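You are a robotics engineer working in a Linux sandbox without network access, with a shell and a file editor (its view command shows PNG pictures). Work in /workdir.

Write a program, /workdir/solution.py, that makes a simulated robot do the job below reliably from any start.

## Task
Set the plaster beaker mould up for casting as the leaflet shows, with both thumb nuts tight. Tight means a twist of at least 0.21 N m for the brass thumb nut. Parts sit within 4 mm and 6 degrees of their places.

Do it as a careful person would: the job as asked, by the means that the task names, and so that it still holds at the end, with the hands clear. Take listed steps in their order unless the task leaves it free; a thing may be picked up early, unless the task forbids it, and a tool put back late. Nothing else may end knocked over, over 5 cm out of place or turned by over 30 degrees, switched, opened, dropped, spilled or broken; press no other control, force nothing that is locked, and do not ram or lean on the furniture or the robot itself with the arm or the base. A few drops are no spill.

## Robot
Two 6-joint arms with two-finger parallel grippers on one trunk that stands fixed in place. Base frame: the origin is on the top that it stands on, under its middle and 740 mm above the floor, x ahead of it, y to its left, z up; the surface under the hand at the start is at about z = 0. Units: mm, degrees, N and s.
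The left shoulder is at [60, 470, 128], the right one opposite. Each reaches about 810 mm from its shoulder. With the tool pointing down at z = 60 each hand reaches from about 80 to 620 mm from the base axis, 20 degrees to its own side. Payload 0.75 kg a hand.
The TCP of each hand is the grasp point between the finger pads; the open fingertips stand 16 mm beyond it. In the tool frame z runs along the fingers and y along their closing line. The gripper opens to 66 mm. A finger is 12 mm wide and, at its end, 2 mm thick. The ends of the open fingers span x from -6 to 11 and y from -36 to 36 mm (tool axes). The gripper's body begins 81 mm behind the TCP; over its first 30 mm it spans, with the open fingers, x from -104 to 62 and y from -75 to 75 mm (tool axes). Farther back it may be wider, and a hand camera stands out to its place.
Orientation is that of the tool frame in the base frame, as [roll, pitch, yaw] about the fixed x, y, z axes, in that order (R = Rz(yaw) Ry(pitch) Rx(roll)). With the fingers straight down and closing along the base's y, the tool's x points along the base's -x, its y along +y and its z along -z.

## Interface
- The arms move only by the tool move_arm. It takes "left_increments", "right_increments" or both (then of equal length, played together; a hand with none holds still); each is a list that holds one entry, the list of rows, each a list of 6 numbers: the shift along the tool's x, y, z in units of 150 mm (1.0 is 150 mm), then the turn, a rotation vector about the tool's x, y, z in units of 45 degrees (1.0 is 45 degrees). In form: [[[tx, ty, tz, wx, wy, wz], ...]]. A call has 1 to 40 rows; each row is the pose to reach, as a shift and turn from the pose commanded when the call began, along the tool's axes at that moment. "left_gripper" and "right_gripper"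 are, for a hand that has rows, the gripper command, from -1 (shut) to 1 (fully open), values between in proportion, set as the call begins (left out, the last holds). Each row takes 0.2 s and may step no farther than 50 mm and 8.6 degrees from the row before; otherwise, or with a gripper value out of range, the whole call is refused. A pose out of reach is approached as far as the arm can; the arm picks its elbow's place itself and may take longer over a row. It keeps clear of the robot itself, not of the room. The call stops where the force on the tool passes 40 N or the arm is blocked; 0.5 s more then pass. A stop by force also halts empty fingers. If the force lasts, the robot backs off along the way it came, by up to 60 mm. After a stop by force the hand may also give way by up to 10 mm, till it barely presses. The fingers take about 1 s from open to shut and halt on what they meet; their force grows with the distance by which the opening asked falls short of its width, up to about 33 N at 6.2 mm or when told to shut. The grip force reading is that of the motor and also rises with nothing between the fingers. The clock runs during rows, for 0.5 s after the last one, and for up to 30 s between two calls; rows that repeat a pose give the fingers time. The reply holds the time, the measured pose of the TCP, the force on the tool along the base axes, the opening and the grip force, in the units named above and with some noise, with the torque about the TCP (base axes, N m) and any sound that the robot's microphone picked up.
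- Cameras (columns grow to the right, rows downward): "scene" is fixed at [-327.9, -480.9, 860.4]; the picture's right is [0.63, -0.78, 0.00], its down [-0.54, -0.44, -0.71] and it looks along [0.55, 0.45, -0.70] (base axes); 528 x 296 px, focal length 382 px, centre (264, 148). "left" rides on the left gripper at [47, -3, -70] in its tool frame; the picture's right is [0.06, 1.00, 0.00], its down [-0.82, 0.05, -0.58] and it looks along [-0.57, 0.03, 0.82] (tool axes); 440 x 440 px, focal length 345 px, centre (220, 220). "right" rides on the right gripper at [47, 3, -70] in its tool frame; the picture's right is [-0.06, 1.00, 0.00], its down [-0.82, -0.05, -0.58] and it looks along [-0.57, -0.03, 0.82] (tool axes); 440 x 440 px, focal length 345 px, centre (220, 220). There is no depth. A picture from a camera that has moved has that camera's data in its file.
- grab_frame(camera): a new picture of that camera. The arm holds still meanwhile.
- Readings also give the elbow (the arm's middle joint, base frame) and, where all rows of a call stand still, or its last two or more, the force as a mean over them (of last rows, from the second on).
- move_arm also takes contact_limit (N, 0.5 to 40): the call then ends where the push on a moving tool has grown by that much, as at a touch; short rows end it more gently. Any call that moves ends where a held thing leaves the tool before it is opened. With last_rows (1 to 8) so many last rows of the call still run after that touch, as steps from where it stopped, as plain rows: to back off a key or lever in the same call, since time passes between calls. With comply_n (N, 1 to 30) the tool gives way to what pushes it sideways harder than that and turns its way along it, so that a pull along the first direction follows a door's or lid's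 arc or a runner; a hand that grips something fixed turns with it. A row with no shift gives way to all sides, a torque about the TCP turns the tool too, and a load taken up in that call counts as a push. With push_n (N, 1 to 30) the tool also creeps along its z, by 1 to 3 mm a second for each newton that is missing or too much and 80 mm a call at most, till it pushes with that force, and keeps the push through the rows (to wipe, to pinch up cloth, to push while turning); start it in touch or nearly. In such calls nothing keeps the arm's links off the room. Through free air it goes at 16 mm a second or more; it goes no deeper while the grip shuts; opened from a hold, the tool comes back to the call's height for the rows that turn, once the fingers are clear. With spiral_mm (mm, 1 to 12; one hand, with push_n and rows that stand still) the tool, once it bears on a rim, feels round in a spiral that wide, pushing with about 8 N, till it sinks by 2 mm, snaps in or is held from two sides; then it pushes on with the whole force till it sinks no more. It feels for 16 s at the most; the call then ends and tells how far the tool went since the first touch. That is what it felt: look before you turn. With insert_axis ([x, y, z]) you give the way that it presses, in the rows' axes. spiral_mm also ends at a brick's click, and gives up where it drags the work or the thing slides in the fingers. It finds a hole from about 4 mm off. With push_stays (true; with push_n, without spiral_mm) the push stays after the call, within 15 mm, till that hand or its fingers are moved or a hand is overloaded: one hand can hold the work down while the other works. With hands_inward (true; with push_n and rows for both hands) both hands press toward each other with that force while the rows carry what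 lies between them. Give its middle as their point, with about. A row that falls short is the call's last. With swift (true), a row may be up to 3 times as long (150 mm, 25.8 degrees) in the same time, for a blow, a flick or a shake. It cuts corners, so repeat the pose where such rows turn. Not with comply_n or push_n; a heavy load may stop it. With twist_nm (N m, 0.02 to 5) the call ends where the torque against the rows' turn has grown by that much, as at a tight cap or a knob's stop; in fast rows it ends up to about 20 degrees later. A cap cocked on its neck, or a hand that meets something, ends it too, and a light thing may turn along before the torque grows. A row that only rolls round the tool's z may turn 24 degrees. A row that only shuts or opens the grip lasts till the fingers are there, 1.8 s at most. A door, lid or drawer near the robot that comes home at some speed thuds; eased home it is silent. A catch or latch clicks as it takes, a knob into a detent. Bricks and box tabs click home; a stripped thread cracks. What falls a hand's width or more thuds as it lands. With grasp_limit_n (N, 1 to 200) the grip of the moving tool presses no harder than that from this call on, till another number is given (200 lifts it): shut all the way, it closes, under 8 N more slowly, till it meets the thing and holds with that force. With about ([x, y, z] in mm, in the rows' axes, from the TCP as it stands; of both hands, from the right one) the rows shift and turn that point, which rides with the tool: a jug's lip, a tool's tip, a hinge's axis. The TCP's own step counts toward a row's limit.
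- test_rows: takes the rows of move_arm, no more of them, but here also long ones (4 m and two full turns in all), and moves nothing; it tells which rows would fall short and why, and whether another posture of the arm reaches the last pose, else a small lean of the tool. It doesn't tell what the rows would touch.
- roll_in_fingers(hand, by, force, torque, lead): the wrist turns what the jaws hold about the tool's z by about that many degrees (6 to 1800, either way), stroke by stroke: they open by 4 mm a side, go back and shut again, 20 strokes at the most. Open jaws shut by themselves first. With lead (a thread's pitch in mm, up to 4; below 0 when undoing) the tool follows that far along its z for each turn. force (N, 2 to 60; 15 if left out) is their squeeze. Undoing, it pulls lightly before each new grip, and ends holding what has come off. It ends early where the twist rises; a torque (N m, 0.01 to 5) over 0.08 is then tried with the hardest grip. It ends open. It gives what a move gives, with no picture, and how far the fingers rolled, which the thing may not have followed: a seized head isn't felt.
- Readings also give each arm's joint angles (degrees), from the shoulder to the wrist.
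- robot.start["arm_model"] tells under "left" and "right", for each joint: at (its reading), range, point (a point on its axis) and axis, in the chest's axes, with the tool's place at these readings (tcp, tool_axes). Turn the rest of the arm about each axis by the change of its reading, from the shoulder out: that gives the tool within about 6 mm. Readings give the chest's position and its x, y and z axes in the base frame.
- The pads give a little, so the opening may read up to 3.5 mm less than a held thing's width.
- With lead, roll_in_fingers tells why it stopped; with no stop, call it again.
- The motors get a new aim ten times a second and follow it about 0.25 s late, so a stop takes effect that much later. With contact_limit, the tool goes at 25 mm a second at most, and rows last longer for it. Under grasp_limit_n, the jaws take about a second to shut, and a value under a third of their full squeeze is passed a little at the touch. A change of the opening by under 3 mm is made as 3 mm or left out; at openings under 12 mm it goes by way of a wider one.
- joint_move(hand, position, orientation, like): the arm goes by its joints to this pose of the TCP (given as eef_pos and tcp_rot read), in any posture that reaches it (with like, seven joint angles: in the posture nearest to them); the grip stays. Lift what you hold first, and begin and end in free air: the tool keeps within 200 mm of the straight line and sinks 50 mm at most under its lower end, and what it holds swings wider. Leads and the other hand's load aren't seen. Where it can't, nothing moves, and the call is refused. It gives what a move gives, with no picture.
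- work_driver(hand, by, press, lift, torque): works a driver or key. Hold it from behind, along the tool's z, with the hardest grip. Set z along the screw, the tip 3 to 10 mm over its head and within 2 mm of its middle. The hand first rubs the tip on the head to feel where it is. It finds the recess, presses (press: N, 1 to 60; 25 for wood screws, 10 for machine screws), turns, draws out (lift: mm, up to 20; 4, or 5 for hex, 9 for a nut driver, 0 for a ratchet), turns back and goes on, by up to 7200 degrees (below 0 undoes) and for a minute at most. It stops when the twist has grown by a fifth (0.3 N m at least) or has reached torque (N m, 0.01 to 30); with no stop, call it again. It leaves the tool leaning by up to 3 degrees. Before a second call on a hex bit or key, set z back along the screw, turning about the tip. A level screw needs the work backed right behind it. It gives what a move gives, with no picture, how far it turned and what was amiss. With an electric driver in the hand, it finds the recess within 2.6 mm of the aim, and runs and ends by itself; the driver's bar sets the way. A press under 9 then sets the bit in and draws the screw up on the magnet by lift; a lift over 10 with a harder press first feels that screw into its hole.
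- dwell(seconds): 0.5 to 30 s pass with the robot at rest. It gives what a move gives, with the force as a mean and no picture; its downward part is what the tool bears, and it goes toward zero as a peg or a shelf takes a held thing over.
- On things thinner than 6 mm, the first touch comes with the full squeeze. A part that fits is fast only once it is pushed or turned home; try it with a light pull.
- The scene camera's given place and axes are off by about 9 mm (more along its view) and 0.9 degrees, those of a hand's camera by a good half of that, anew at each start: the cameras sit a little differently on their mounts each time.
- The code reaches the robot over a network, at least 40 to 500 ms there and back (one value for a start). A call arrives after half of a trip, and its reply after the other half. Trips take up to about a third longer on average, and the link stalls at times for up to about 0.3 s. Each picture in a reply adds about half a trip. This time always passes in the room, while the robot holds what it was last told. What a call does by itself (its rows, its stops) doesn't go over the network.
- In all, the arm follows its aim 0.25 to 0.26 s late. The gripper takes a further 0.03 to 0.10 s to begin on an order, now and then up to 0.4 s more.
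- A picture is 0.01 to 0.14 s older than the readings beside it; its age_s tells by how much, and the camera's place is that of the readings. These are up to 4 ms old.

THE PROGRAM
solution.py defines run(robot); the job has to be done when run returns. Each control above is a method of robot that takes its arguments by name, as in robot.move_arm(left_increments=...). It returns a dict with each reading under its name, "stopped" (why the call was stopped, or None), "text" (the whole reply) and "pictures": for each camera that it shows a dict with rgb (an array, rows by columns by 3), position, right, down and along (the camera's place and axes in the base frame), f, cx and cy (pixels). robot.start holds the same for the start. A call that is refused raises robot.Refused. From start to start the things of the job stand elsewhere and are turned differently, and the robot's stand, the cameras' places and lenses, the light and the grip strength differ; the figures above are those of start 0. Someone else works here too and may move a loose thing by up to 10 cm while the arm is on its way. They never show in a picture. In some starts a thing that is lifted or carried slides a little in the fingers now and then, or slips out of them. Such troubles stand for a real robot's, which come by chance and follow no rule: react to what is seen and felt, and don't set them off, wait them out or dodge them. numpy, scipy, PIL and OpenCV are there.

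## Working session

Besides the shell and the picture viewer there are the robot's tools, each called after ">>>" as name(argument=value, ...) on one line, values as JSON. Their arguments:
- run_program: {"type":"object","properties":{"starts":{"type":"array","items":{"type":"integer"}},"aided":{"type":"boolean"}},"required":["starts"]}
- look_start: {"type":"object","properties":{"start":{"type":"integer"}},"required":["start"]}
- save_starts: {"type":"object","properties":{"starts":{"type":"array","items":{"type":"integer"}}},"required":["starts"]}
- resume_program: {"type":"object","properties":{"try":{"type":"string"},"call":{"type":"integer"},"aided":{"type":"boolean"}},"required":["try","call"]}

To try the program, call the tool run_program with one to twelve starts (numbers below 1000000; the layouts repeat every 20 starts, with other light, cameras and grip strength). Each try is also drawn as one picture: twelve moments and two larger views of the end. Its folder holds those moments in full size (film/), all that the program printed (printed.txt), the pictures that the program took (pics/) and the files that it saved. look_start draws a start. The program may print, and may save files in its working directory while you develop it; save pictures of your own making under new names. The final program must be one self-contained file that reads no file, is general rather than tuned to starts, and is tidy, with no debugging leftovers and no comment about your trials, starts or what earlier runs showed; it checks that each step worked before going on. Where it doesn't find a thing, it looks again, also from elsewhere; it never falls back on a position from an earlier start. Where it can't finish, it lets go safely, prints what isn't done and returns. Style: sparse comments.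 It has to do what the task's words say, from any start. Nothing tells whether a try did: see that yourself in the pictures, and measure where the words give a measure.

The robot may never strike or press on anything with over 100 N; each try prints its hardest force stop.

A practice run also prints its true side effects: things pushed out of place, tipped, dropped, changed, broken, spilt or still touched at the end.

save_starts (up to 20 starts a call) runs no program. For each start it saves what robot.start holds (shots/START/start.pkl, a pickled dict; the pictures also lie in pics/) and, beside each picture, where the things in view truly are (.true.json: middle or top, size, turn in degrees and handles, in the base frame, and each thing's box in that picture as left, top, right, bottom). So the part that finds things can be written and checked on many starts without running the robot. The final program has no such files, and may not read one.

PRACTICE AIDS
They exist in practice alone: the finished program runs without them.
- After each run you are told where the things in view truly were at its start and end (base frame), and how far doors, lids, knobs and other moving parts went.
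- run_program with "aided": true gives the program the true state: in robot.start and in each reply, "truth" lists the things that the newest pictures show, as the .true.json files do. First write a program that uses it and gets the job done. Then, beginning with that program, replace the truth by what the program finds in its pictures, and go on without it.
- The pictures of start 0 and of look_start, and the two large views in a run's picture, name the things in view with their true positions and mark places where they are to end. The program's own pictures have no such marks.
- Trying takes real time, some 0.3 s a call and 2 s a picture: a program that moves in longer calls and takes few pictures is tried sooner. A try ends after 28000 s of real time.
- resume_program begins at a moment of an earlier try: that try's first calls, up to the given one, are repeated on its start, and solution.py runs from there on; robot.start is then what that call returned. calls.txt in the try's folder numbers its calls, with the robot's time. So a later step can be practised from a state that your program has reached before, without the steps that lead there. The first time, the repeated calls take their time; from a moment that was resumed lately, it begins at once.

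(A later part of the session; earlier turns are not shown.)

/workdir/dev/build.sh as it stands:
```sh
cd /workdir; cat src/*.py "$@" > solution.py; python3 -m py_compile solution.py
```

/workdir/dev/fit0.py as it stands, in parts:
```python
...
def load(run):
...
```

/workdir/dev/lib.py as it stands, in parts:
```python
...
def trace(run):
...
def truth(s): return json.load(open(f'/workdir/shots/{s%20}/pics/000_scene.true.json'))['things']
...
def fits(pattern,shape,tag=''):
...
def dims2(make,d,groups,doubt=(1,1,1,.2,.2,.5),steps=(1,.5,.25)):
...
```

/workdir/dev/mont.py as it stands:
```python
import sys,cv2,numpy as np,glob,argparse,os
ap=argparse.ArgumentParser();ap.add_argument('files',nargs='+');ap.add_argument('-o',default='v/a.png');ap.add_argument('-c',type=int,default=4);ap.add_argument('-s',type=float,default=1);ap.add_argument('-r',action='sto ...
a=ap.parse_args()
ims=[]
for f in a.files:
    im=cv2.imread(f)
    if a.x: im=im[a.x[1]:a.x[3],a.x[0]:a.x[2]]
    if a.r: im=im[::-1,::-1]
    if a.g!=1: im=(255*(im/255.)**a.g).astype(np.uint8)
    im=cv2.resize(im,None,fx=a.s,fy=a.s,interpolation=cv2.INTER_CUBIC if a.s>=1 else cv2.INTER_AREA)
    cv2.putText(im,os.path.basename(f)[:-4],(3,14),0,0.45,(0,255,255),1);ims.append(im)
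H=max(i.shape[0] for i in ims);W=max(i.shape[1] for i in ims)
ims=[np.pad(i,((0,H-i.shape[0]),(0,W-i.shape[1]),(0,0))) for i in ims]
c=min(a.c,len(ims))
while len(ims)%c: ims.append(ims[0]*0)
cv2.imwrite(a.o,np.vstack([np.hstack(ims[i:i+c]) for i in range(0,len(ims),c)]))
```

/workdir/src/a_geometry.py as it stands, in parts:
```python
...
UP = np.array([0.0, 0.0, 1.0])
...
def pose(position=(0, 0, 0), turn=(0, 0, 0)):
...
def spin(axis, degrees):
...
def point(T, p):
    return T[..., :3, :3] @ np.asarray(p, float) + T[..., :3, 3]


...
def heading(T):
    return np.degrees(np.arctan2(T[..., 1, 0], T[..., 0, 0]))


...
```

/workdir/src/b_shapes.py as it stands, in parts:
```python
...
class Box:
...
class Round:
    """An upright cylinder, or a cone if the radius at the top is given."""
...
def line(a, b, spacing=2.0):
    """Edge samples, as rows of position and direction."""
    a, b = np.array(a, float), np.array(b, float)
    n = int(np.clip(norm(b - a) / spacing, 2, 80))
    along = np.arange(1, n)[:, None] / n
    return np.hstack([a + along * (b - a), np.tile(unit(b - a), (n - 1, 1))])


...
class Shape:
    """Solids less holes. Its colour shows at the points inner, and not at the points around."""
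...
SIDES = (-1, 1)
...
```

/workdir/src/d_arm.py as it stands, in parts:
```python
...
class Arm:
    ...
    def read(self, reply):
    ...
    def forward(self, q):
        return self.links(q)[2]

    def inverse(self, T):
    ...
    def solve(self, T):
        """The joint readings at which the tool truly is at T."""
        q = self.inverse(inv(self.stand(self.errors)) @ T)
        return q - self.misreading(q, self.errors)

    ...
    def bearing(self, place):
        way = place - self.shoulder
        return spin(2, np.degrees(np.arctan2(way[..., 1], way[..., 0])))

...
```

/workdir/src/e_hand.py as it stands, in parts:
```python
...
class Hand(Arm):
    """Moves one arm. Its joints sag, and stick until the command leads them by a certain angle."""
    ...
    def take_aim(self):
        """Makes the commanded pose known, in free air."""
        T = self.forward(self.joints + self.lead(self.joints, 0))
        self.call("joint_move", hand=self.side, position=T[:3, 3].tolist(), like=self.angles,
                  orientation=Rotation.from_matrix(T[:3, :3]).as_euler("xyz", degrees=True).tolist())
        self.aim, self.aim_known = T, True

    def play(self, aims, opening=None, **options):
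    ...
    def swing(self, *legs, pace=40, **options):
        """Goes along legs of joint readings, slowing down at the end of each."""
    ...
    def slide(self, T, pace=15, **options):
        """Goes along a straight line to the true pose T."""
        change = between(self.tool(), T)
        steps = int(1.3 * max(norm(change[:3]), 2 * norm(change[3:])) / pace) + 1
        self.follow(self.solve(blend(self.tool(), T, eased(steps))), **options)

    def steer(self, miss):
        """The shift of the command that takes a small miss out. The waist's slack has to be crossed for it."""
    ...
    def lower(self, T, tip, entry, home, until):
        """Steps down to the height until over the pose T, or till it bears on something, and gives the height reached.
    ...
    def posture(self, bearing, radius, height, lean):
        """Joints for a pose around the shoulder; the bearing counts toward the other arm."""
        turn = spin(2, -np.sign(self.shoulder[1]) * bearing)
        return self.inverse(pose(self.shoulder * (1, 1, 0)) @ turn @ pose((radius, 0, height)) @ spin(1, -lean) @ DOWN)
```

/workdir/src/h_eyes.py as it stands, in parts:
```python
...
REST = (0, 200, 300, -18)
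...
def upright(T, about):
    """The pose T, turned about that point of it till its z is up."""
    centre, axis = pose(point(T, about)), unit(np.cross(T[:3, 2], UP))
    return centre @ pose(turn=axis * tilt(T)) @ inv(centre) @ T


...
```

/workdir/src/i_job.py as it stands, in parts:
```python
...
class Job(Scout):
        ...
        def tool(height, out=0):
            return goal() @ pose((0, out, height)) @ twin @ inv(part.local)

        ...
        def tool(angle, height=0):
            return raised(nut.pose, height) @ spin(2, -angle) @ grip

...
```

View /workdir/v/a.png

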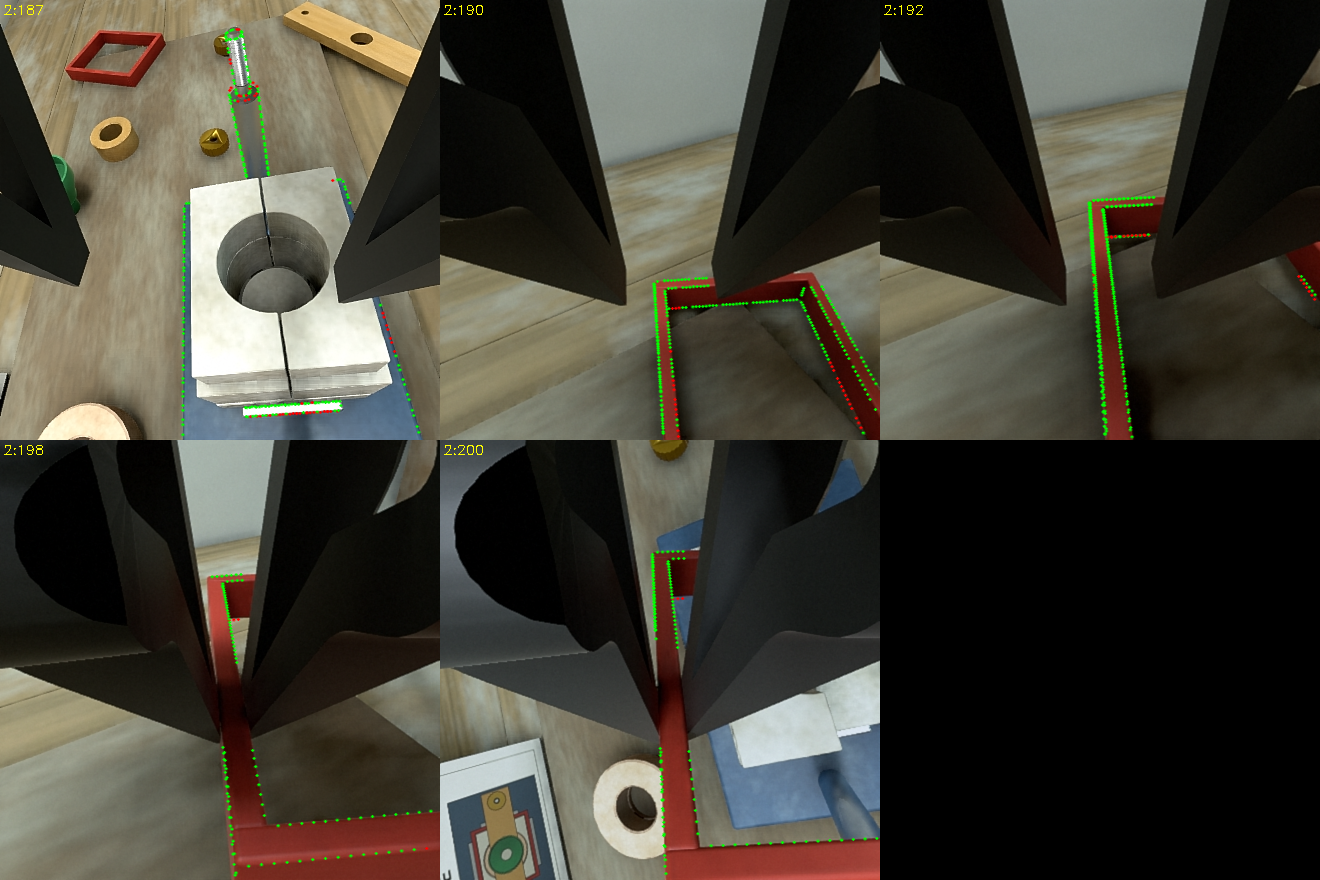

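```bash
cd /workdir; python3 dev/log.py 021_start3 94 104 half;  python3 dev/log.py 021_start3 149 163 half; python3 dev/log.py 021_start3 199 213 hoop; python3 - <<'EOF'
import pickle,glob
for r in sorted(glob.glob('/workdir/runs/0[12]*/trace.pkl')):
    L=pickle.load(open(r,'rb'))
    for n,(name,kw,x) in enumerate(L):
        if not isinstance(x,str) and x.get('stopped') and 'held' in x['stopped']:
            rows=[v for k,v in kw.items() if 'incr' in k][0][0]
            g=max(i for i in range(n) if 'grip' in L[i][2].get('who',[]))
            print(r[14:-10],n,len(rows),x['time_s']-L[g][2]['time_s'],x['stopped'][:170],[l for l in x['text'].split('\n') if 'sound' in l.lower() or 'heard' in l.lower()])
EOF
```

```text
94 l swing/travel [254.3 469.8 304.1] t20 F [ 1.7 -0.6  1.9] Tz 0.03 w 34.3 0.1  
95 r swing/travel [282.   92.6 174.7] t20 F [-2.6 -9.7 -2.3] Tz 0.0 w 34.0 0.0  
96 pic ([362.0, 330.0, 50.0], -93.0, 0) ([285.0, 102.0, 50.0], -150.0, 0)
97 r swing/travel [284.8  93.7 123. ] t19 F [ 3.6 11.4  1.9] Tz -0.02 w 34.0 0.0  
98 pic ([362.0, 330.0, 50.0], -93.0, 0) ([285.0, 102.0, 50.0], -150.0, 0)
99 r slide/take [282.8  94.3 106.2] t18 F [0.2 2.  3. ] Tz 0.02 w 34.0 0.0  
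100 r slide/take [282.8  92.3  77.5] t18 F [0.6 4.5 2.9] Tz -0.04 w 34.0 0.0  
101 r grip/take [284.5  91.6  77.9] t18 F [1.2 2.2 7.3] Tz 0.13 w 18.9 32.7  
102 r grip/take [284.6  91.6  77.9] t18 F [0.4 1.8 6.2] Tz 0.15 w 18.9 32.8  
103 r grip/work [285.   91.4  78.1] t18 F [1.5 6.5 1.5] Tz -0.02 w 33.7 0.0  
104 r swing/travel [ 256.6 -472.6  304.6] t19 F [4.6 0.3 1.9] Tz -0.04 w 33.7 0.1  
149 l swing/travel [366.2 332.5 118.8] t0 F [1.  0.7 2.7] Tz 0.02 w 34.0 0.0  
150 pic ([362.0, 330.0, 50.0], -93.0, 0) ([350.0, -57.0, 92.0], -171.0, 0)
151 l slide/take [365.8 332.9 109.6] t0 F [ 1.1 -0.9  2.7] Tz 0.01 w 34.0 0.0  
152 l slide/take [366.2 334.3  85.9] t0 F [ 1.3 -1.3  3.2] Tz -0.01 w 34.0 0.0  
153 l grip/take [366.1 334.6  85.2] t0 F [-0.6 -1.6  5.1] Tz -0.01 w 13.4 32.8  
154 l grip/take [366.1 334.6  85.2] t0 F [ 0.4 -1.2  4.9] Tz 0.02 w 13.4 32.7  
155 l slide/take [365.4 336.5 108.2] t0 F [ 0.8  0.3 -7.1] Tz 0.02 w 13.4 33.1  
156 pic ([362.0, 332.0, 73.0], -94.0, 1) ([350.0, -57.0, 92.0], -171.0, 0)
157 l swing/travel [405.8 205.  147.6] t1 F [-0.4  0.8  0.5] Tz 0.0 w 0.0 26.0 stopped in row 20 (left hand): the held thing left the tool; the comma 
158 l grip/work [405.4 204.7 147.6] t0 F [ 0.9 -0.6  0.9] Tz -0.03 w 34.0 0.1  
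159 l swing/travel [405.2 205.8 196.3] t2 F [-1.4  0.2 -3.9] Tz 0.01 w 34.0 0.1  
160 l swing/travel [366.4 207.9 248.7] t13 F [ 7.  -5.4  3.7] Tz 0.04 w 66.0 0.0  
161 l take_aim/travel [366.5 208.1 248.5] t13 F [-1.1  1.  -0.6] Tz 0.0 w 66.0 0.2  
162 l swing/travel [366.3 208.6 239.3] t14 F [ 1.3 -1.3  3.1] Tz -0.05 w 66.0 0.1  
163 pic ([412.0, 236.0, 50.0], -168.0, 0) ([350.0, -57.0, 92.0], -171.0, 0)
199 r swing/travel [ 450.2 -317.7  127.2] t0 F [0.2 0.5 3.7] Tz 0.0 w 22.3 0.1  
200 pic ([494.0, -333.0, 21.0], -114.0, 0)
201 r swing/travel [ 447.3 -318.3   67.9] t1 F [1.3 0.7 1.3] Tz -0.01 w 22.3 0.0  
202 pic ([494.0, -333.0, 21.0], -114.0, 0)
203 r slide/take [ 447.8 -317.4   60.4] t2 F [-5.5 -1.9  0. ] Tz -0.01 w 22.3 0.0  
204 r slide/take [ 448.4 -317.8   37.7] t1 F [0.3 0.8 2. ] Tz 0.05 w 22.3 0.1  
205 r grip/take [ 448.7 -318.9   36.6] t2 F [1.1 0.6 2.1] Tz -0.01 w 4.8 32.9  
206 r grip/take [ 448.7 -318.9   36.6] t2 F [-0.1  0.1  3.6] Tz 0.02 w 4.8 32.9  
207 r slide/take [ 449.5 -319.1   64.5] t1 F [-1.3 -1.  -0.8] Tz 0.0 w 0.0 25.0 stopped in row 6 (right hand): the held thing left the tool; the comma 
208 r grip/work [ 449.  -318.7   64.5] t1 F [-2.4  0.2 -0.9] Tz 0.0 w 21.9 0.0  
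209 r swing/travel [ 449.8 -317.9  122.2] t1 F [ 0.6 -0.6 -2.9] Tz 0.01 w 21.9 0.1  
210 r swing/travel [ 470.3 -363.9  175.9] t13 F [-0.3 -0.1 -2.7] Tz -0.04 w 66.0 0.1  
211 r swing/travel [ 462.2 -369.4  249.5] t13 F [-0.3  0.1 -3.6] Tz -0.02 w 66.0 0.0  
212 r take_aim/travel [ 462.3 -369.6  249.5] t13 F [4.9 0.7 2.8] Tz -0.05 w 66.0 0.1  
213 r swing/travel [ 463.8 -369.4  239.6] t14 F [-1.2 -1.2 -0.3] Tz 0.01 w 66.0 0.1  
013_start13 56 7 2.200000000000003 stopped in row 7 (left hand): the held thing left the tool; the commanded pose is now the measured one []
016_start13 149 17 12.599999999999966 stopped in row 6 (right hand): the held thing left the tool; the commanded pose is now the measured one []
019_start12 85 31 5.0 stopped in row 8 (left hand): the held thing left the tool; the commanded pose is now the measured one []
021_start2 201 18 13.799999999999955 stopped in row 18 (right hand): the held thing left the tool; the commanded pose is now the measured one []
021_start3 157 27 7.399999999999977 stopped in row 20 (left hand): the held thing left the tool; the commanded pose is now the measured one []
021_start3 207 6 2.1000000000000227 stopped in row 6 (right hand): the held thing left the tool; the commanded pose is now the measured one []
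```

```bash
cd /workdir; python3 dev/log.py 021_start3 180 196 half; python3 dev/log.py 021_start3 230 253 "mould h"; ls runs/021_start3/pics/*.png | tail -14 | xargs -n1 basename | tr '\n' ' '; python3 dev/show.py 021_start3 193 253 -t inspect -z 1.7 -c 2 -p
```

```text
180 l lower/set_down [332.8  -5.2 148.1] t0 F [ 3.  -4.5  0.6] Tz 0.01 w 13.4 33.1  
181 l lower/set_down [331.3  -6.2 140.1] t1 F [ 4.5 -7.1 -0.1] Tz 0.0 w 13.4 33.4  
182 l lower/set_down [330.6  -5.  132.7] t1 F [  4.9 -10.    0.9] Tz 0.06 w 13.4 32.3  
183 l lower/set_down [330.8  -5.  127.4] t1 F [  6.8 -11.4   1.5] Tz 0.04 w 13.4 33.1  
184 l lower/set_down [330.8  -4.9 127.2] t1 F [  5.6 -10.8   4.1] Tz 0.08 w 13.4 33.4  
185 l lower/set_down [330.7  -4.7 127. ] t1 F [  6.2 -11.7   6.1] Tz 0.05 w 13.4 32.8  
186 l slide/push [330.4  -5.5 127.6] t1 F [-7.3 13.1 -5.7] Tz 0.01 w 13.4 33.2  
187 l push/set_down [330.5  -5.5 127.8] t1 F [-7.7 15.2 -6.3] Tz -0.05 w 13.4 33.0  
188 l push/set_down [330.8  -5.9 127.8] t1 F [-8.  16.6 -5. ] Tz 0.01 w 13.4 32.8  
189 l push/set_down [330.8  -6.  127.8] t1 F [-7.2 14.2 -5. ] Tz 0.02 w 13.4 33.0  
190 l push/set_down [331.2  -7.7 127.8] t1 F [-8.6 16.5 -5.4] Tz -0.01 w 13.4 32.8  
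191 l relax/release [331.   -7.8 128.5] t1 F [-6.8 10.5 -5.8] Tz 0.0 w 13.4 33.2  
192 l grip/release [330.5  -8.  129.3] t1 F [-3.2  7.  -2.3] Tz -0.03 w 34.3 0.0  
193 l swing/travel [330.2  -7.8 169.2] t2 F [  6.9 -12.9   4.7] Tz 0.0 w 34.3 0.1  
194 l swing/travel [362.4  18.5 229.7] t10 F [  7.7 -11.7   6.3] Tz -0.03 w 66.0 0.0  
195 pic ([342.0, -16.0, 92.0], 10.0, 0) ([350.0, -61.0, 91.0], -170.0, 0)
196 l swing/travel [254.  469.6 303.6] t20 F [ 5.7 -1.   2.9] Tz -0.03 w 66.0 0.0  
230 r lower/set_down [350.6 -77.6 164.1] t2 F [6.7 8.6 1.6] Tz 0.06 w 4.8 33.4  
231 r lower/set_down [350.2 -77.9 160.1] t2 F [5.9 7.6 1.4] Tz 0.0 w 4.8 33.2  
232 r lower/set_down [350.7 -77.4 159. ] t2 F [5.8 7.1 1.3] Tz 0.04 w 4.8 33.0  
233 r lower/set_down [350.5 -77.6 157.4] t2 F [6.  8.2 2.1] Tz 0.0 w 4.8 32.9  
234 r lower/set_down [350.8 -77.5 156.5] t2 F [5.8 7.1 3.4] Tz 0.03 w 4.9 33.0  
235 r lower/set_down [350.5 -77.9 155.7] t1 F [5.5 8.1 4. ] Tz 0.0 w 4.9 32.9  
236 r wiggle/lower [349.4 -78.4 154.4] t1 F [ 0.4  0.5 -2.6] Tz -0.05 w 4.8 33.0  
237 r lower/set_down [349.4 -78.4 154.4] t1 F [ 1.7  2.1 -0.2] Tz 0.0 w 4.8 32.7  
238 r lower/set_down [349.6 -78.1 154.4] t1 F [3.5 3.3 2.4] Tz 0.0 w 4.8 32.8  
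239 r lower/set_down [350.  -77.9 151.8] t1 F [4.8 5.8 5.8] Tz 0.02 w 4.8 32.8  
240 r lower/set_down [349.8 -78.1 150.9] t1 F [5.  5.9 6.3] Tz -0.01 w 4.9 33.5  
241 r lower/set_down [349.7 -78.  149.8] t1 F [4.5 4.7 8. ] Tz 0.04 w 4.9 32.8  
242 r lower/set_down [349.6 -78.2 148.2] t1 F [4.3 3.4 7.4] Tz 0.02 w 4.9 33.2  
243 r lower/set_down [349.8 -78.2 146.5] t1 F [4.2 5.5 8.2] Tz 0.03 w 4.9 32.8  
244 r lower/set_down [349.8 -78.3 146.4] t1 F [4.3 2.9 9.6] Tz 0.03 w 4.9 33.5  
245 r lower/set_down [349.8 -78.3 146.3] t1 F [ 3.8  4.3 10.3] Tz 0.03 w 4.9 32.7  
246 r relax/release [349.7 -78.3 146.3] t1 F [5.6 6.5 5.3] Tz 0.0 w 4.9 33.4  
247 r grip/release [349.9 -78.5 146.5] t1 F [2.5 2.7 0.4] Tz 0.01 w 21.9 0.1  
248 r swing/travel [349.7 -78.3 166.5] t2 F [-0.5  0.3 -3.4] Tz 0.04 w 21.9 0.1  
249 r swing/travel [301.4 -45.6 198.7] t5 F [5.8 7.6 3. ] Tz 0.0 w 66.0 0.1  
250 pic ([343.0, -15.0, 91.0], 10.0, 0) ([350.0, -59.0, 91.0], -170.0, 0) ([347.0, -37.0, 129.0], -170.0, 1)
251 r swing/travel [338.9 -76.2 197.2] t5 F [5.1 7.6 2.1] Tz -0.01 w 66.0 0.1  
252 pic ([343.0, -15.0, 91.0], 10.0, 0) ([350.0, -59.0, 91.0], -170.0, 0) ([347.0, -37.0, 129.0], -170.0, 1)
253 r swing/travel [346.1 -80.  236.5] t1 F [-5.9 -7.2 -5.2] Tz 0.02 w 21.8 0.1  
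248_right.png 250_right.png 252_right.png 254_right.png 261_right.png 263_right.png 286_right.png 288_right.png 290_right.png 292_right.png 299_right.png 301_right.png 319_right.png 321_right.png 195 view_of  BASE 58/77/260 HALF 91/91/260 [-0.5 -1.8  0.3  0.  -0.2  0.6]
250 view_of  BASE 47/79/238 HOOP 90/90/260 [-1.1 -0.  -0.9 -0.1 -0.4  0.1]
252 view_of  BASE 55/83/227 HOOP 81/81/520 [ 0.5 -0.1  0.4  1.  -0.4 -0.1]
```

View /workdir/v/a.png

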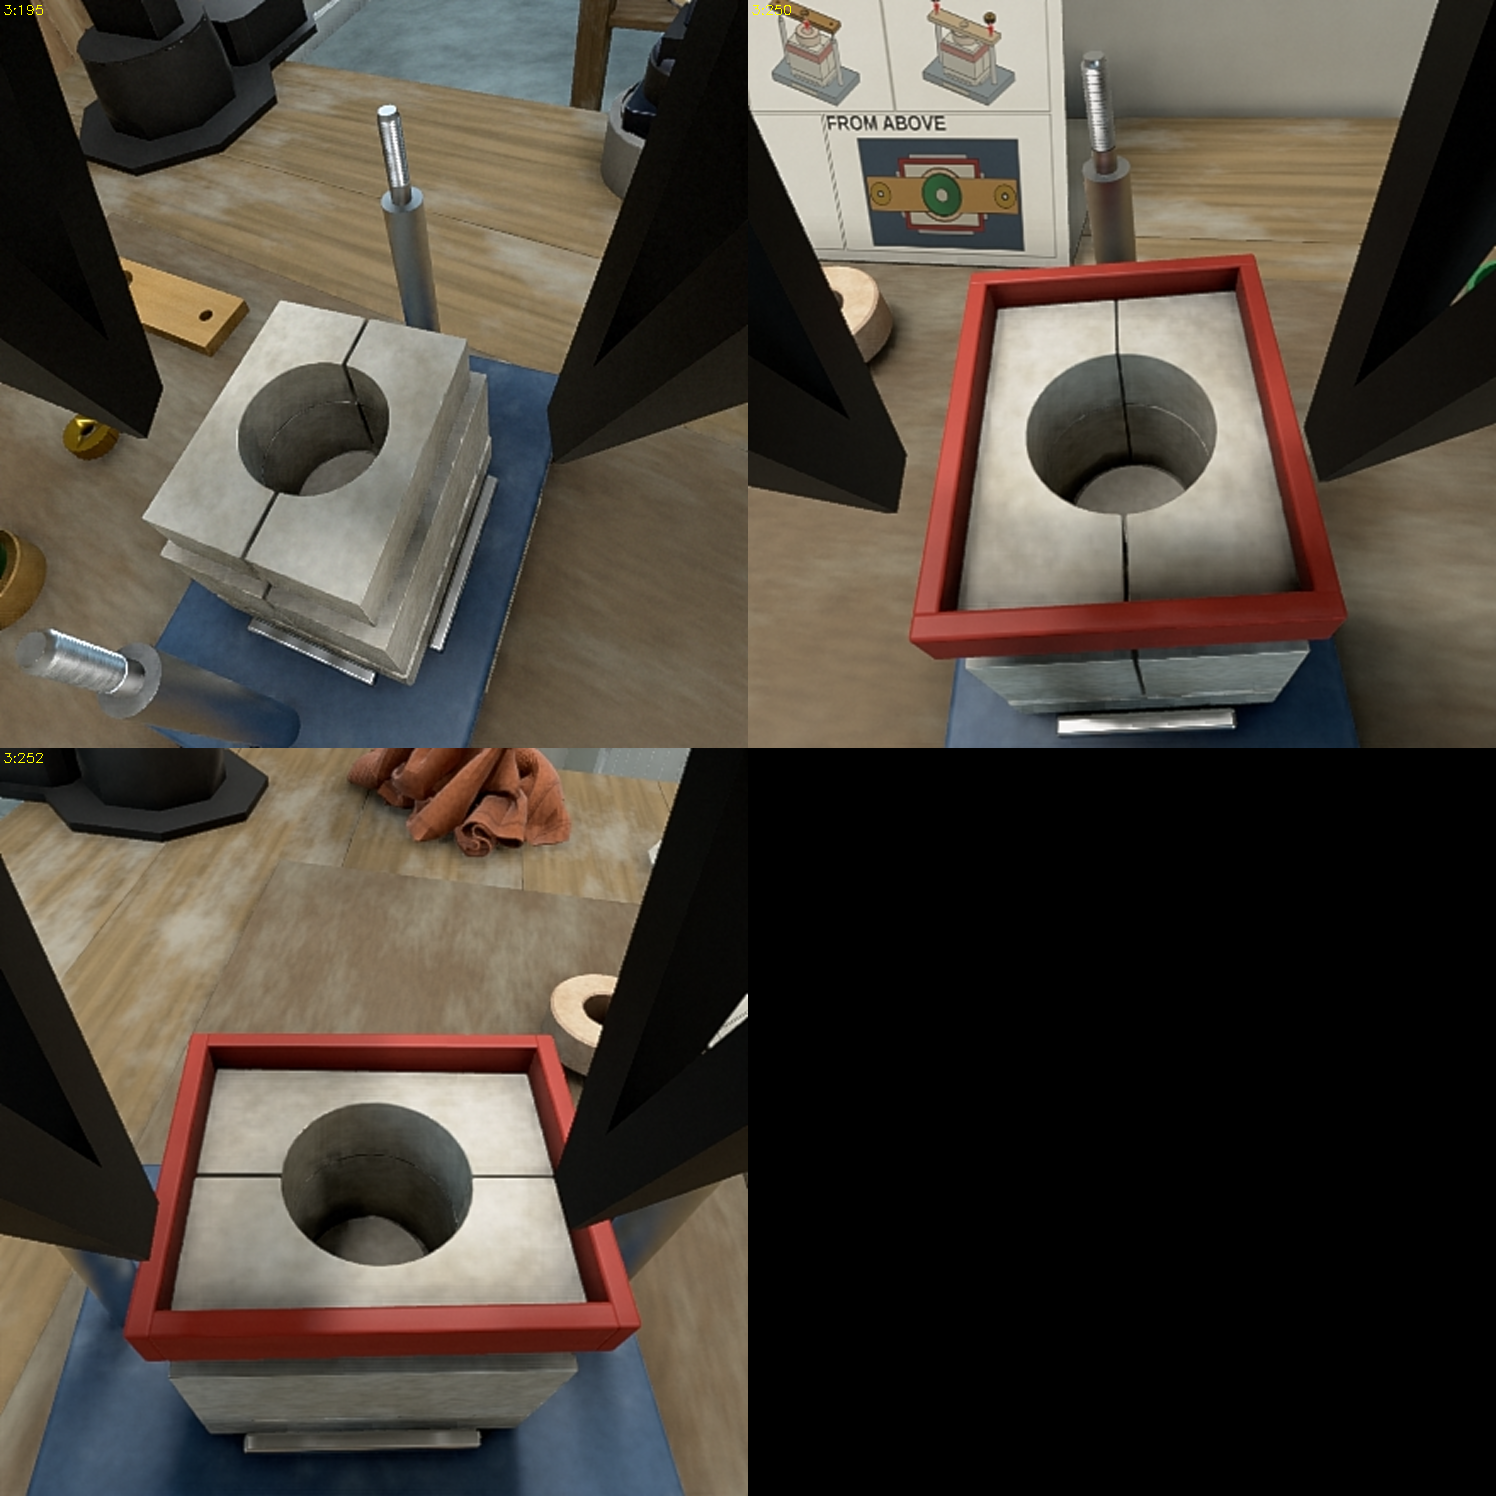

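```bash
cd /workdir; cat > /tmp/d.py <<'EOF'
exec(open('/workdir/dev/lib.py').read())
for t in truth(0): print(t['name'],t.get('size'),end='; ')
print()
G=[]
for f,V in fits('021_*','HALF','inspect'):
    loc=inv(f['base'])@f['pose'];tr=f['truth'];tb=[t for t in tr if 'base' in t['name']][0];W=pose((*tb['centre'][:2],12))@spin(2,tb['yaw'])
    print(f['run'],f['n'],loc[:3,3],heading(loc).round(1),[point(inv(W),t['centre']).round(1) for t in tr if ('half' in t['name'] or 'foot' in t['name']) and norm(point(inv(W),t['centre'])[:2])<40])
    G.append((V,f['pose'],f['screens']))
def mk(a,b,c,d,e,r,h): return Shape("white",[Box(a,(e,b),(0,h)),Box(c,(e,d),(h,75))],[Round(r,(0,75))],[line((r*s,e,0),(r*s,e,75)) for s in SIDES])
dims2(mk,[54,44,49,39,.3,26,48],G,steps=(.5,.25))
G=[(V,f['pose'],f['screens']) for f,V in fits('021_*','HOOP','inspect') if f['q']>.75];print(len(G))
dims2(lambda a,b,c,d,h:Shape("red",[Box(a,b,(0,h))],[Box(c,d,(0,h))]),[56,46,50.2,40.2,18],G,steps=(.5,.25,.12))
EOF
python3 /tmp/d.py
```

```text
mould clamp base [220.0, 140.0, 178.0]; plaster foot block [109.0, 89.0, 33.0]; plaster mould half [108.0, 44.0, 75.0]; plaster mould half [108.0, 44.0, 75.0]; mould hoop [112.0, 92.0, 18.0]; plaster pouring collar [70.0, 67.0, 32.0]; wooden clamp bar [210.0, 44.0, 12.0]; slip funnel [56.0, 53.0, 54.0]; brass thumb nut [30.0, 30.0, 17.0]; brass thumb nut [30.0, 30.0, 17.0]; mould board [740.0, 320.0, 12.0]; wooden funnel ring [48.0, 46.0, 24.0]; mould leaflet [420.0, 193.0, 265.0]; 
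021_start0 109 [-1.74 -1.94 42.22] 0.9 [array([-1., -1., 39.]), array([-2., 21., 80.])]
021_start0 145 [-0.44  0.13 42.68] -179.6 [array([-1., -1., 39.]), array([-2., 22., 80.]), array([ -0., -22.,  80.])]
021_start1 109 [ 0.4  -0.8  41.52] 0.2 [array([ 0.8, -1.2, 39. ]), array([ 0.9, 20.2, 80. ])]
021_start1 142 [-0.96  0.62 41.18] -179.3 [array([ 0.2,  1. , 39. ]), array([ 0.7, 24.3, 79. ]), array([  0.1, -20.4,  80. ])]
021_start2 109 [ 0.19 -1.8  42.53] -0.3 [array([ 0., -1., 39.]), array([ 0., 20., 80.])]
021_start2 148 [ 1.61  0.8  43.08] -179.6 [array([ 1.,  0., 39.]), array([  2., -21.,  80.]), array([ 1., 24., 79.])]
021_start2 187 [ 0.03  1.55 42.86] -179.8 [array([ 1.,  1., 39.]), array([  0., -21.,  79.]), array([ 1., 24., 79.])]
021_start3 145 [-1.38 -1.39 42.  ] -0.2 [array([-1.2, -0.8, 39. ]), array([-1.5, 20.6, 80. ])]
021_start3 195 [-0.97  1.13 42.31] -179.7 [array([-1. ,  0.2, 39. ]), array([ -0.7, -21.2,  80. ]), array([-0.8, 24.5, 79. ])]
[54.25 43.75 49.5  39.    0.55 26.   48.5 ] 0.47 0.665
10
[55.5  45.38 49.95 39.95 17.25] 0.712 0.804
```

```bash
cd /workdir
python3 dev/show.py 021_start3 73 112 -z .8 -c 4
```

```text
73 take  HALF 90/90/260 [-0.8 -0.5  1.3 -0.2  0.2  0. ]
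75 take  HALF 97/97/241 [ 0.   0.5  0.4  0.1  0.1 -0. ] HALF 94/94/501 [ 0.  -0.3  0.1 -0.2  0.   0.1]
81 take  HALF 94/94/112 [-0.2 -0.2  0.7 -0.2 -0.2 -0.6]
83 set_down  HALF 95/95/120 [ 1.2  0.  -4.6  0.1 -0.9  0.1] BASE 91/93/215
96 take  HALF 94/94/164 [ 0.1  0.2 -0.7 -0.7  0.2 -0. ]
98 take  HALF 96/96/168 [-0.2 -0.1  0.1  0.   0.   0.1] HALF 97/97/333 [ 0.1  0.  -0.  -0.  -0.1 -0.1]
106 view_of 
108 view_of 
111 take  HALF 96/96/168 [ 0.1  0.7 -0.3  0.3  0.2  0.1]
```

View /workdir/v/a.png

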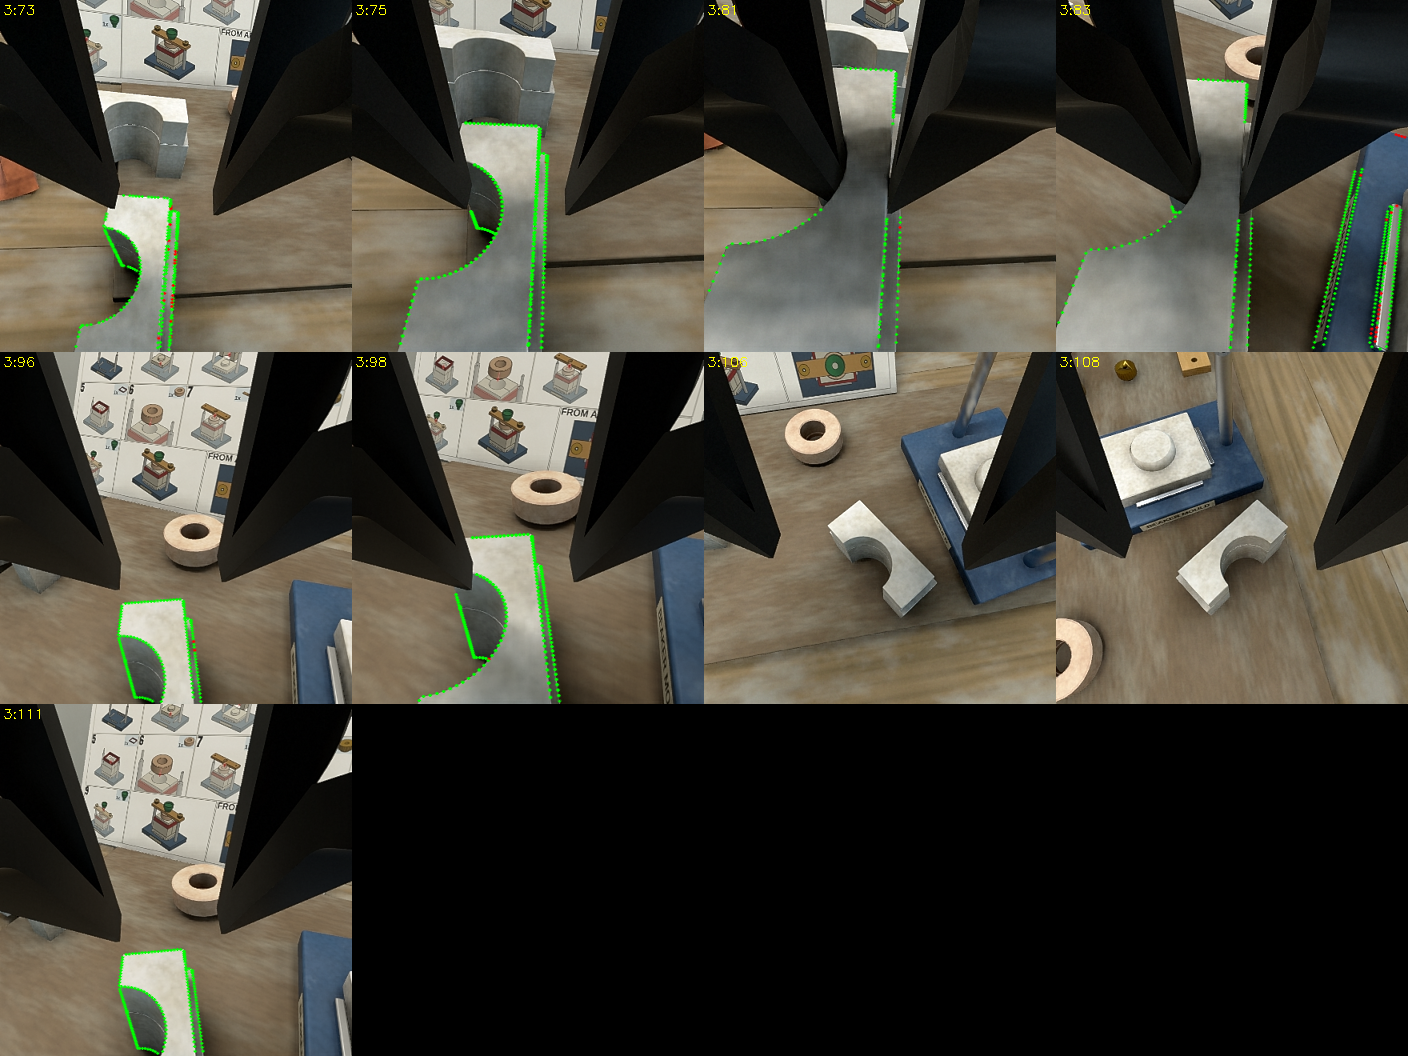

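```bash
cd /workdir; cat > dev/t_steer.py <<'EOF'
def run(robot):
    H=[Hand(robot,s) for s in('left','right')];H[0].other,H[1].other=H[::-1]
    for h in H:
        rest=h.posture(*REST);h.swing([np.r_[h.joints[0],rest[1:5],h.joints[5]]],[rest]);h.take_aim()
    h=H[1];R=np.random.default_rng(1);out=[]
    for r,z in((530,150),(470,150),(400,170),(500,200)):
      for d in range(4):
        for mode in 'ABC':
            T=h.tool(h.posture(-25+R.uniform(-5,5),r,z,0));fr=h.bearing(T[:3,3])[:3,:3];way=fr@spin(2,90*d)[:3,0]
            h.swing([h.solve(pose(8*way+40*UP)@T)]);h.slide(pose(3*way+23*UP)@T,8);log=[];moving=True
            off=lambda z:3*way*np.clip((z-2)/10,0,1)
            for i in range(16):
                miss=point(T,(0,0,30))-point(h.tool(),(0,0,30));z0=-miss[2];log.append(np.r_[(miss+off(z0))@fr,h.joints,h.inverse(h.aim)])
                if z0<.5:break
                miss=np.clip(miss+off(z0),-2,2);ff=off(z0-2.5)-off(z0)
                s=h.steer(miss+ff)+.3*(ff@fr[:,0])*fr[:,0];o=s@fr[:,0]
                if mode=='A': A=pose(s-2.5*UP)@h.aim
                if mode=='B':
                    q=h.inverse(pose(s-o*fr[:,0]-2.5*UP)@h.aim);q[4]-=np.degrees(o/230);A=h.forward(q)
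                if mode=='C':
                    o*=abs(o)>.3;q=h.inverse(pose(s-(s@fr[:,0])*fr[:,0]-2.5*UP)@h.aim);q[4]-=np.degrees(o/230);A=h.forward(q) if o else pose(s-(s@fr[:,0])*fr[:,0]-2.5*UP)@h.aim
                h.play([A])
            out.append((mode,r,d,np.array(log)))
    _pk.dump(out,open('extra.pkl','wb'))
EOF
sh dev/build.sh dev/t_steer.py dev/tail.py
```

```text
(no output)
```

>>> run_program(starts=[4], aided=true)

```text
start 4: the program ran to its end; ended at 14 s after 5 calls; force stops 1, the hardest at 60 N; side effects: none; picture: runs/022_start4/film.png
truly, at the start (base frame, mm): mould clamp base middle [369.0, 43.0, 101.0], turned 2.0 degrees; plaster foot block middle [460.0, 365.0, 29.0], turned -90.0 degrees; plaster mould half middle [352.0, 365.0, 50.0], turned -90.0 degrees; plaster mould half middle [238.0, 321.0, 50.0], turned 136.0 degrees; mould hoop middle [507.0, -235.0, 21.0], turned 25.0 degrees; plaster pouring collar middle [368.0, 180.0, 28.0], turned -150.0 degrees; wooden clamp bar middle [192.0, -226.0, 16.0], turned 27.0 degrees; slip funnel middle [465.0, -100.0, 43.0], turned -90.0 degrees; brass thumb nut middle [365.0, -94.0, 21.0], turned 76.0 degrees; brass thumb nut middle [330.0, -227.0, 21.0], turned -10.0 degrees; mould board middle [375.0, 75.0, 6.0], turned -90.0 degrees; wooden funnel ring middle [465.0, -100.0, 24.0], turned -90.0 degrees; mould leaflet middle [640.0, 345.0, 133.0], turned -90.0 degrees
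truly, at the end (base frame, mm): mould clamp base middle [369.0, 43.0, 101.0], turned 2.0 degrees; plaster foot block middle [460.0, 365.0, 29.0], turned -90.0 degrees; plaster mould half middle [352.0, 365.0, 50.0], turned -90.0 degrees; plaster mould half middle [238.0, 321.0, 50.0], turned 136.0 degrees; plaster pouring collar middle [368.0, 180.0, 28.0], turned -150.0 degrees; wooden clamp bar middle [192.0, -226.0, 16.0], turned 27.0 degrees; slip funnel middle [465.0, -100.0, 43.0], turned -90.0 degrees; brass thumb nut middle [365.0, -94.0, 21.0], turned 76.0 degrees; brass thumb nut middle [330.0, -227.0, 21.0], turned -10.0 degrees; mould leaflet middle [640.0, 345.0, 133.0], turned -90.0 degrees
swing:665 follow:648 play:637 <run_path>.Stopped: stopped in row 11 (right hand): the force on the tool passed its limit at 60 N (the readings are from after the stop); the commanded pose is now the measured one
```

```bash
cd /workdir; ls runs/022_start4/film | tail -3; python3 dev/mont.py $(ls runs/022_start4/film/*.png | tail -1) shots/{0,1,3,5,6,7,8,9}/pics/000_scene.png -s .9 -c 3
```

```text
09_13s.png
10_14s.png
11_14s.png
```

View /workdir/v/a.png

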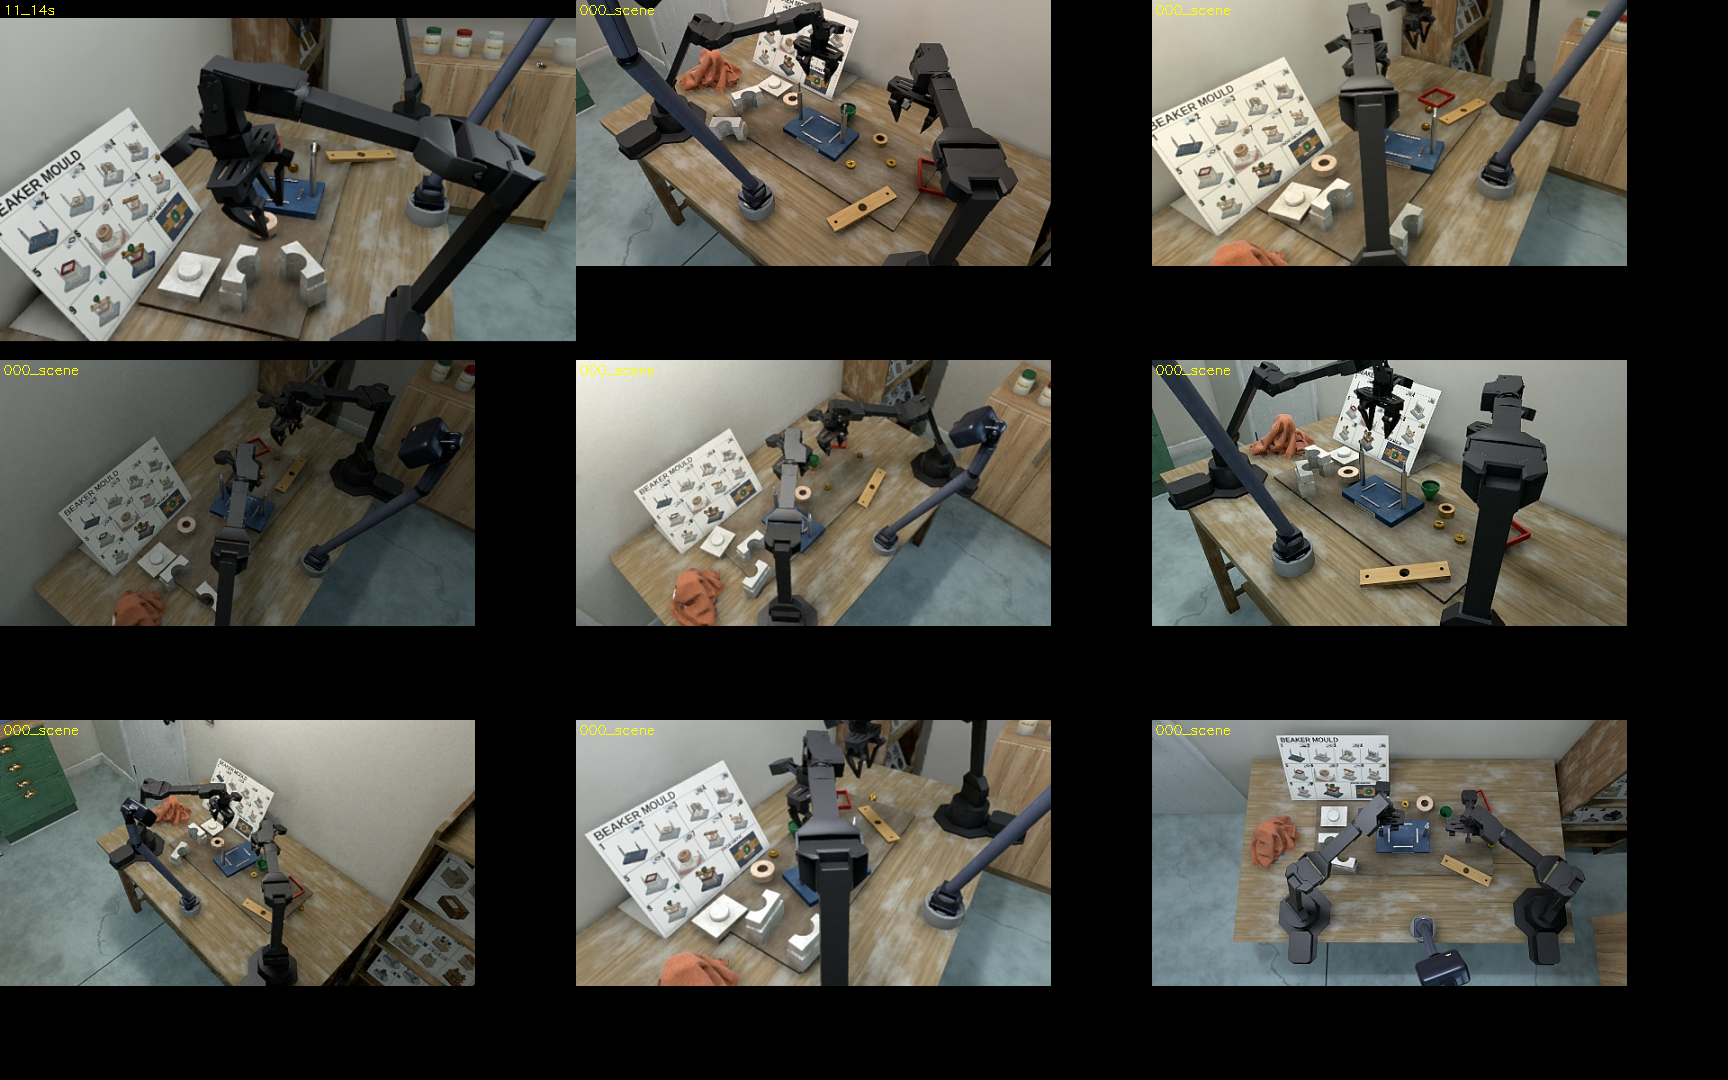

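```bash
cd /workdir; sed -i 's/-25+R.uniform(-5,5)/12+R.uniform(-3,3)/' dev/t_steer.py; sh dev/build.sh dev/t_steer.py dev/tail.py
```

```text
(no output)
```

>>> run_program(starts=[4], aided=true)

```text
start 4: the program ran to its end; ended at 612 s after 554 calls; force stops 0; side effects: none; picture: runs/023_start4/film.png
truly, at the start (base frame, mm): mould clamp base middle [369.0, 43.0, 101.0], turned 2.0 degrees; plaster foot block middle [460.0, 365.0, 29.0], turned -90.0 degrees; plaster mould half middle [352.0, 365.0, 50.0], turned -90.0 degrees; plaster mould half middle [238.0, 321.0, 50.0], turned 136.0 degrees; mould hoop middle [507.0, -235.0, 21.0], turned 25.0 degrees; plaster pouring collar middle [368.0, 180.0, 28.0], turned -150.0 degrees; wooden clamp bar middle [192.0, -226.0, 16.0], turned 27.0 degrees; slip funnel middle [465.0, -100.0, 43.0], turned -90.0 degrees; brass thumb nut middle [365.0, -94.0, 21.0], turned 76.0 degrees; brass thumb nut middle [330.0, -227.0, 21.0], turned -10.0 degrees; mould board middle [375.0, 75.0, 6.0], turned -90.0 degrees; wooden funnel ring middle [465.0, -100.0, 24.0], turned -90.0 degrees; mould leaflet middle [640.0, 345.0, 133.0], turned -90.0 degrees
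truly, at the end (base frame, mm): mould clamp base middle [369.0, 43.0, 101.0], turned 2.0 degrees; plaster foot block middle [460.0, 365.0, 29.0], turned -90.0 degrees; plaster mould half middle [352.0, 365.0, 50.0], turned -90.0 degrees; plaster mould half middle [238.0, 321.0, 50.0], turned 136.0 degrees; mould hoop middle [507.0, -235.0, 21.0], turned 25.0 degrees; plaster pouring collar middle [368.0, 180.0, 28.0], turned -150.0 degrees; wooden clamp bar middle [192.0, -226.0, 16.0], turned 27.0 degrees; slip funnel middle [465.0, -100.0, 43.0], turned -90.0 degrees; brass thumb nut middle [365.0, -94.0, 21.0], turned 76.0 degrees; brass thumb nut middle [330.0, -227.0, 21.0], turned -10.0 degrees; wooden funnel ring middle [465.0, -100.0, 24.0], turned -90.0 degrees; mould leaflet middle [640.0, 345.0, 133.0], turned -90.0 degrees
```

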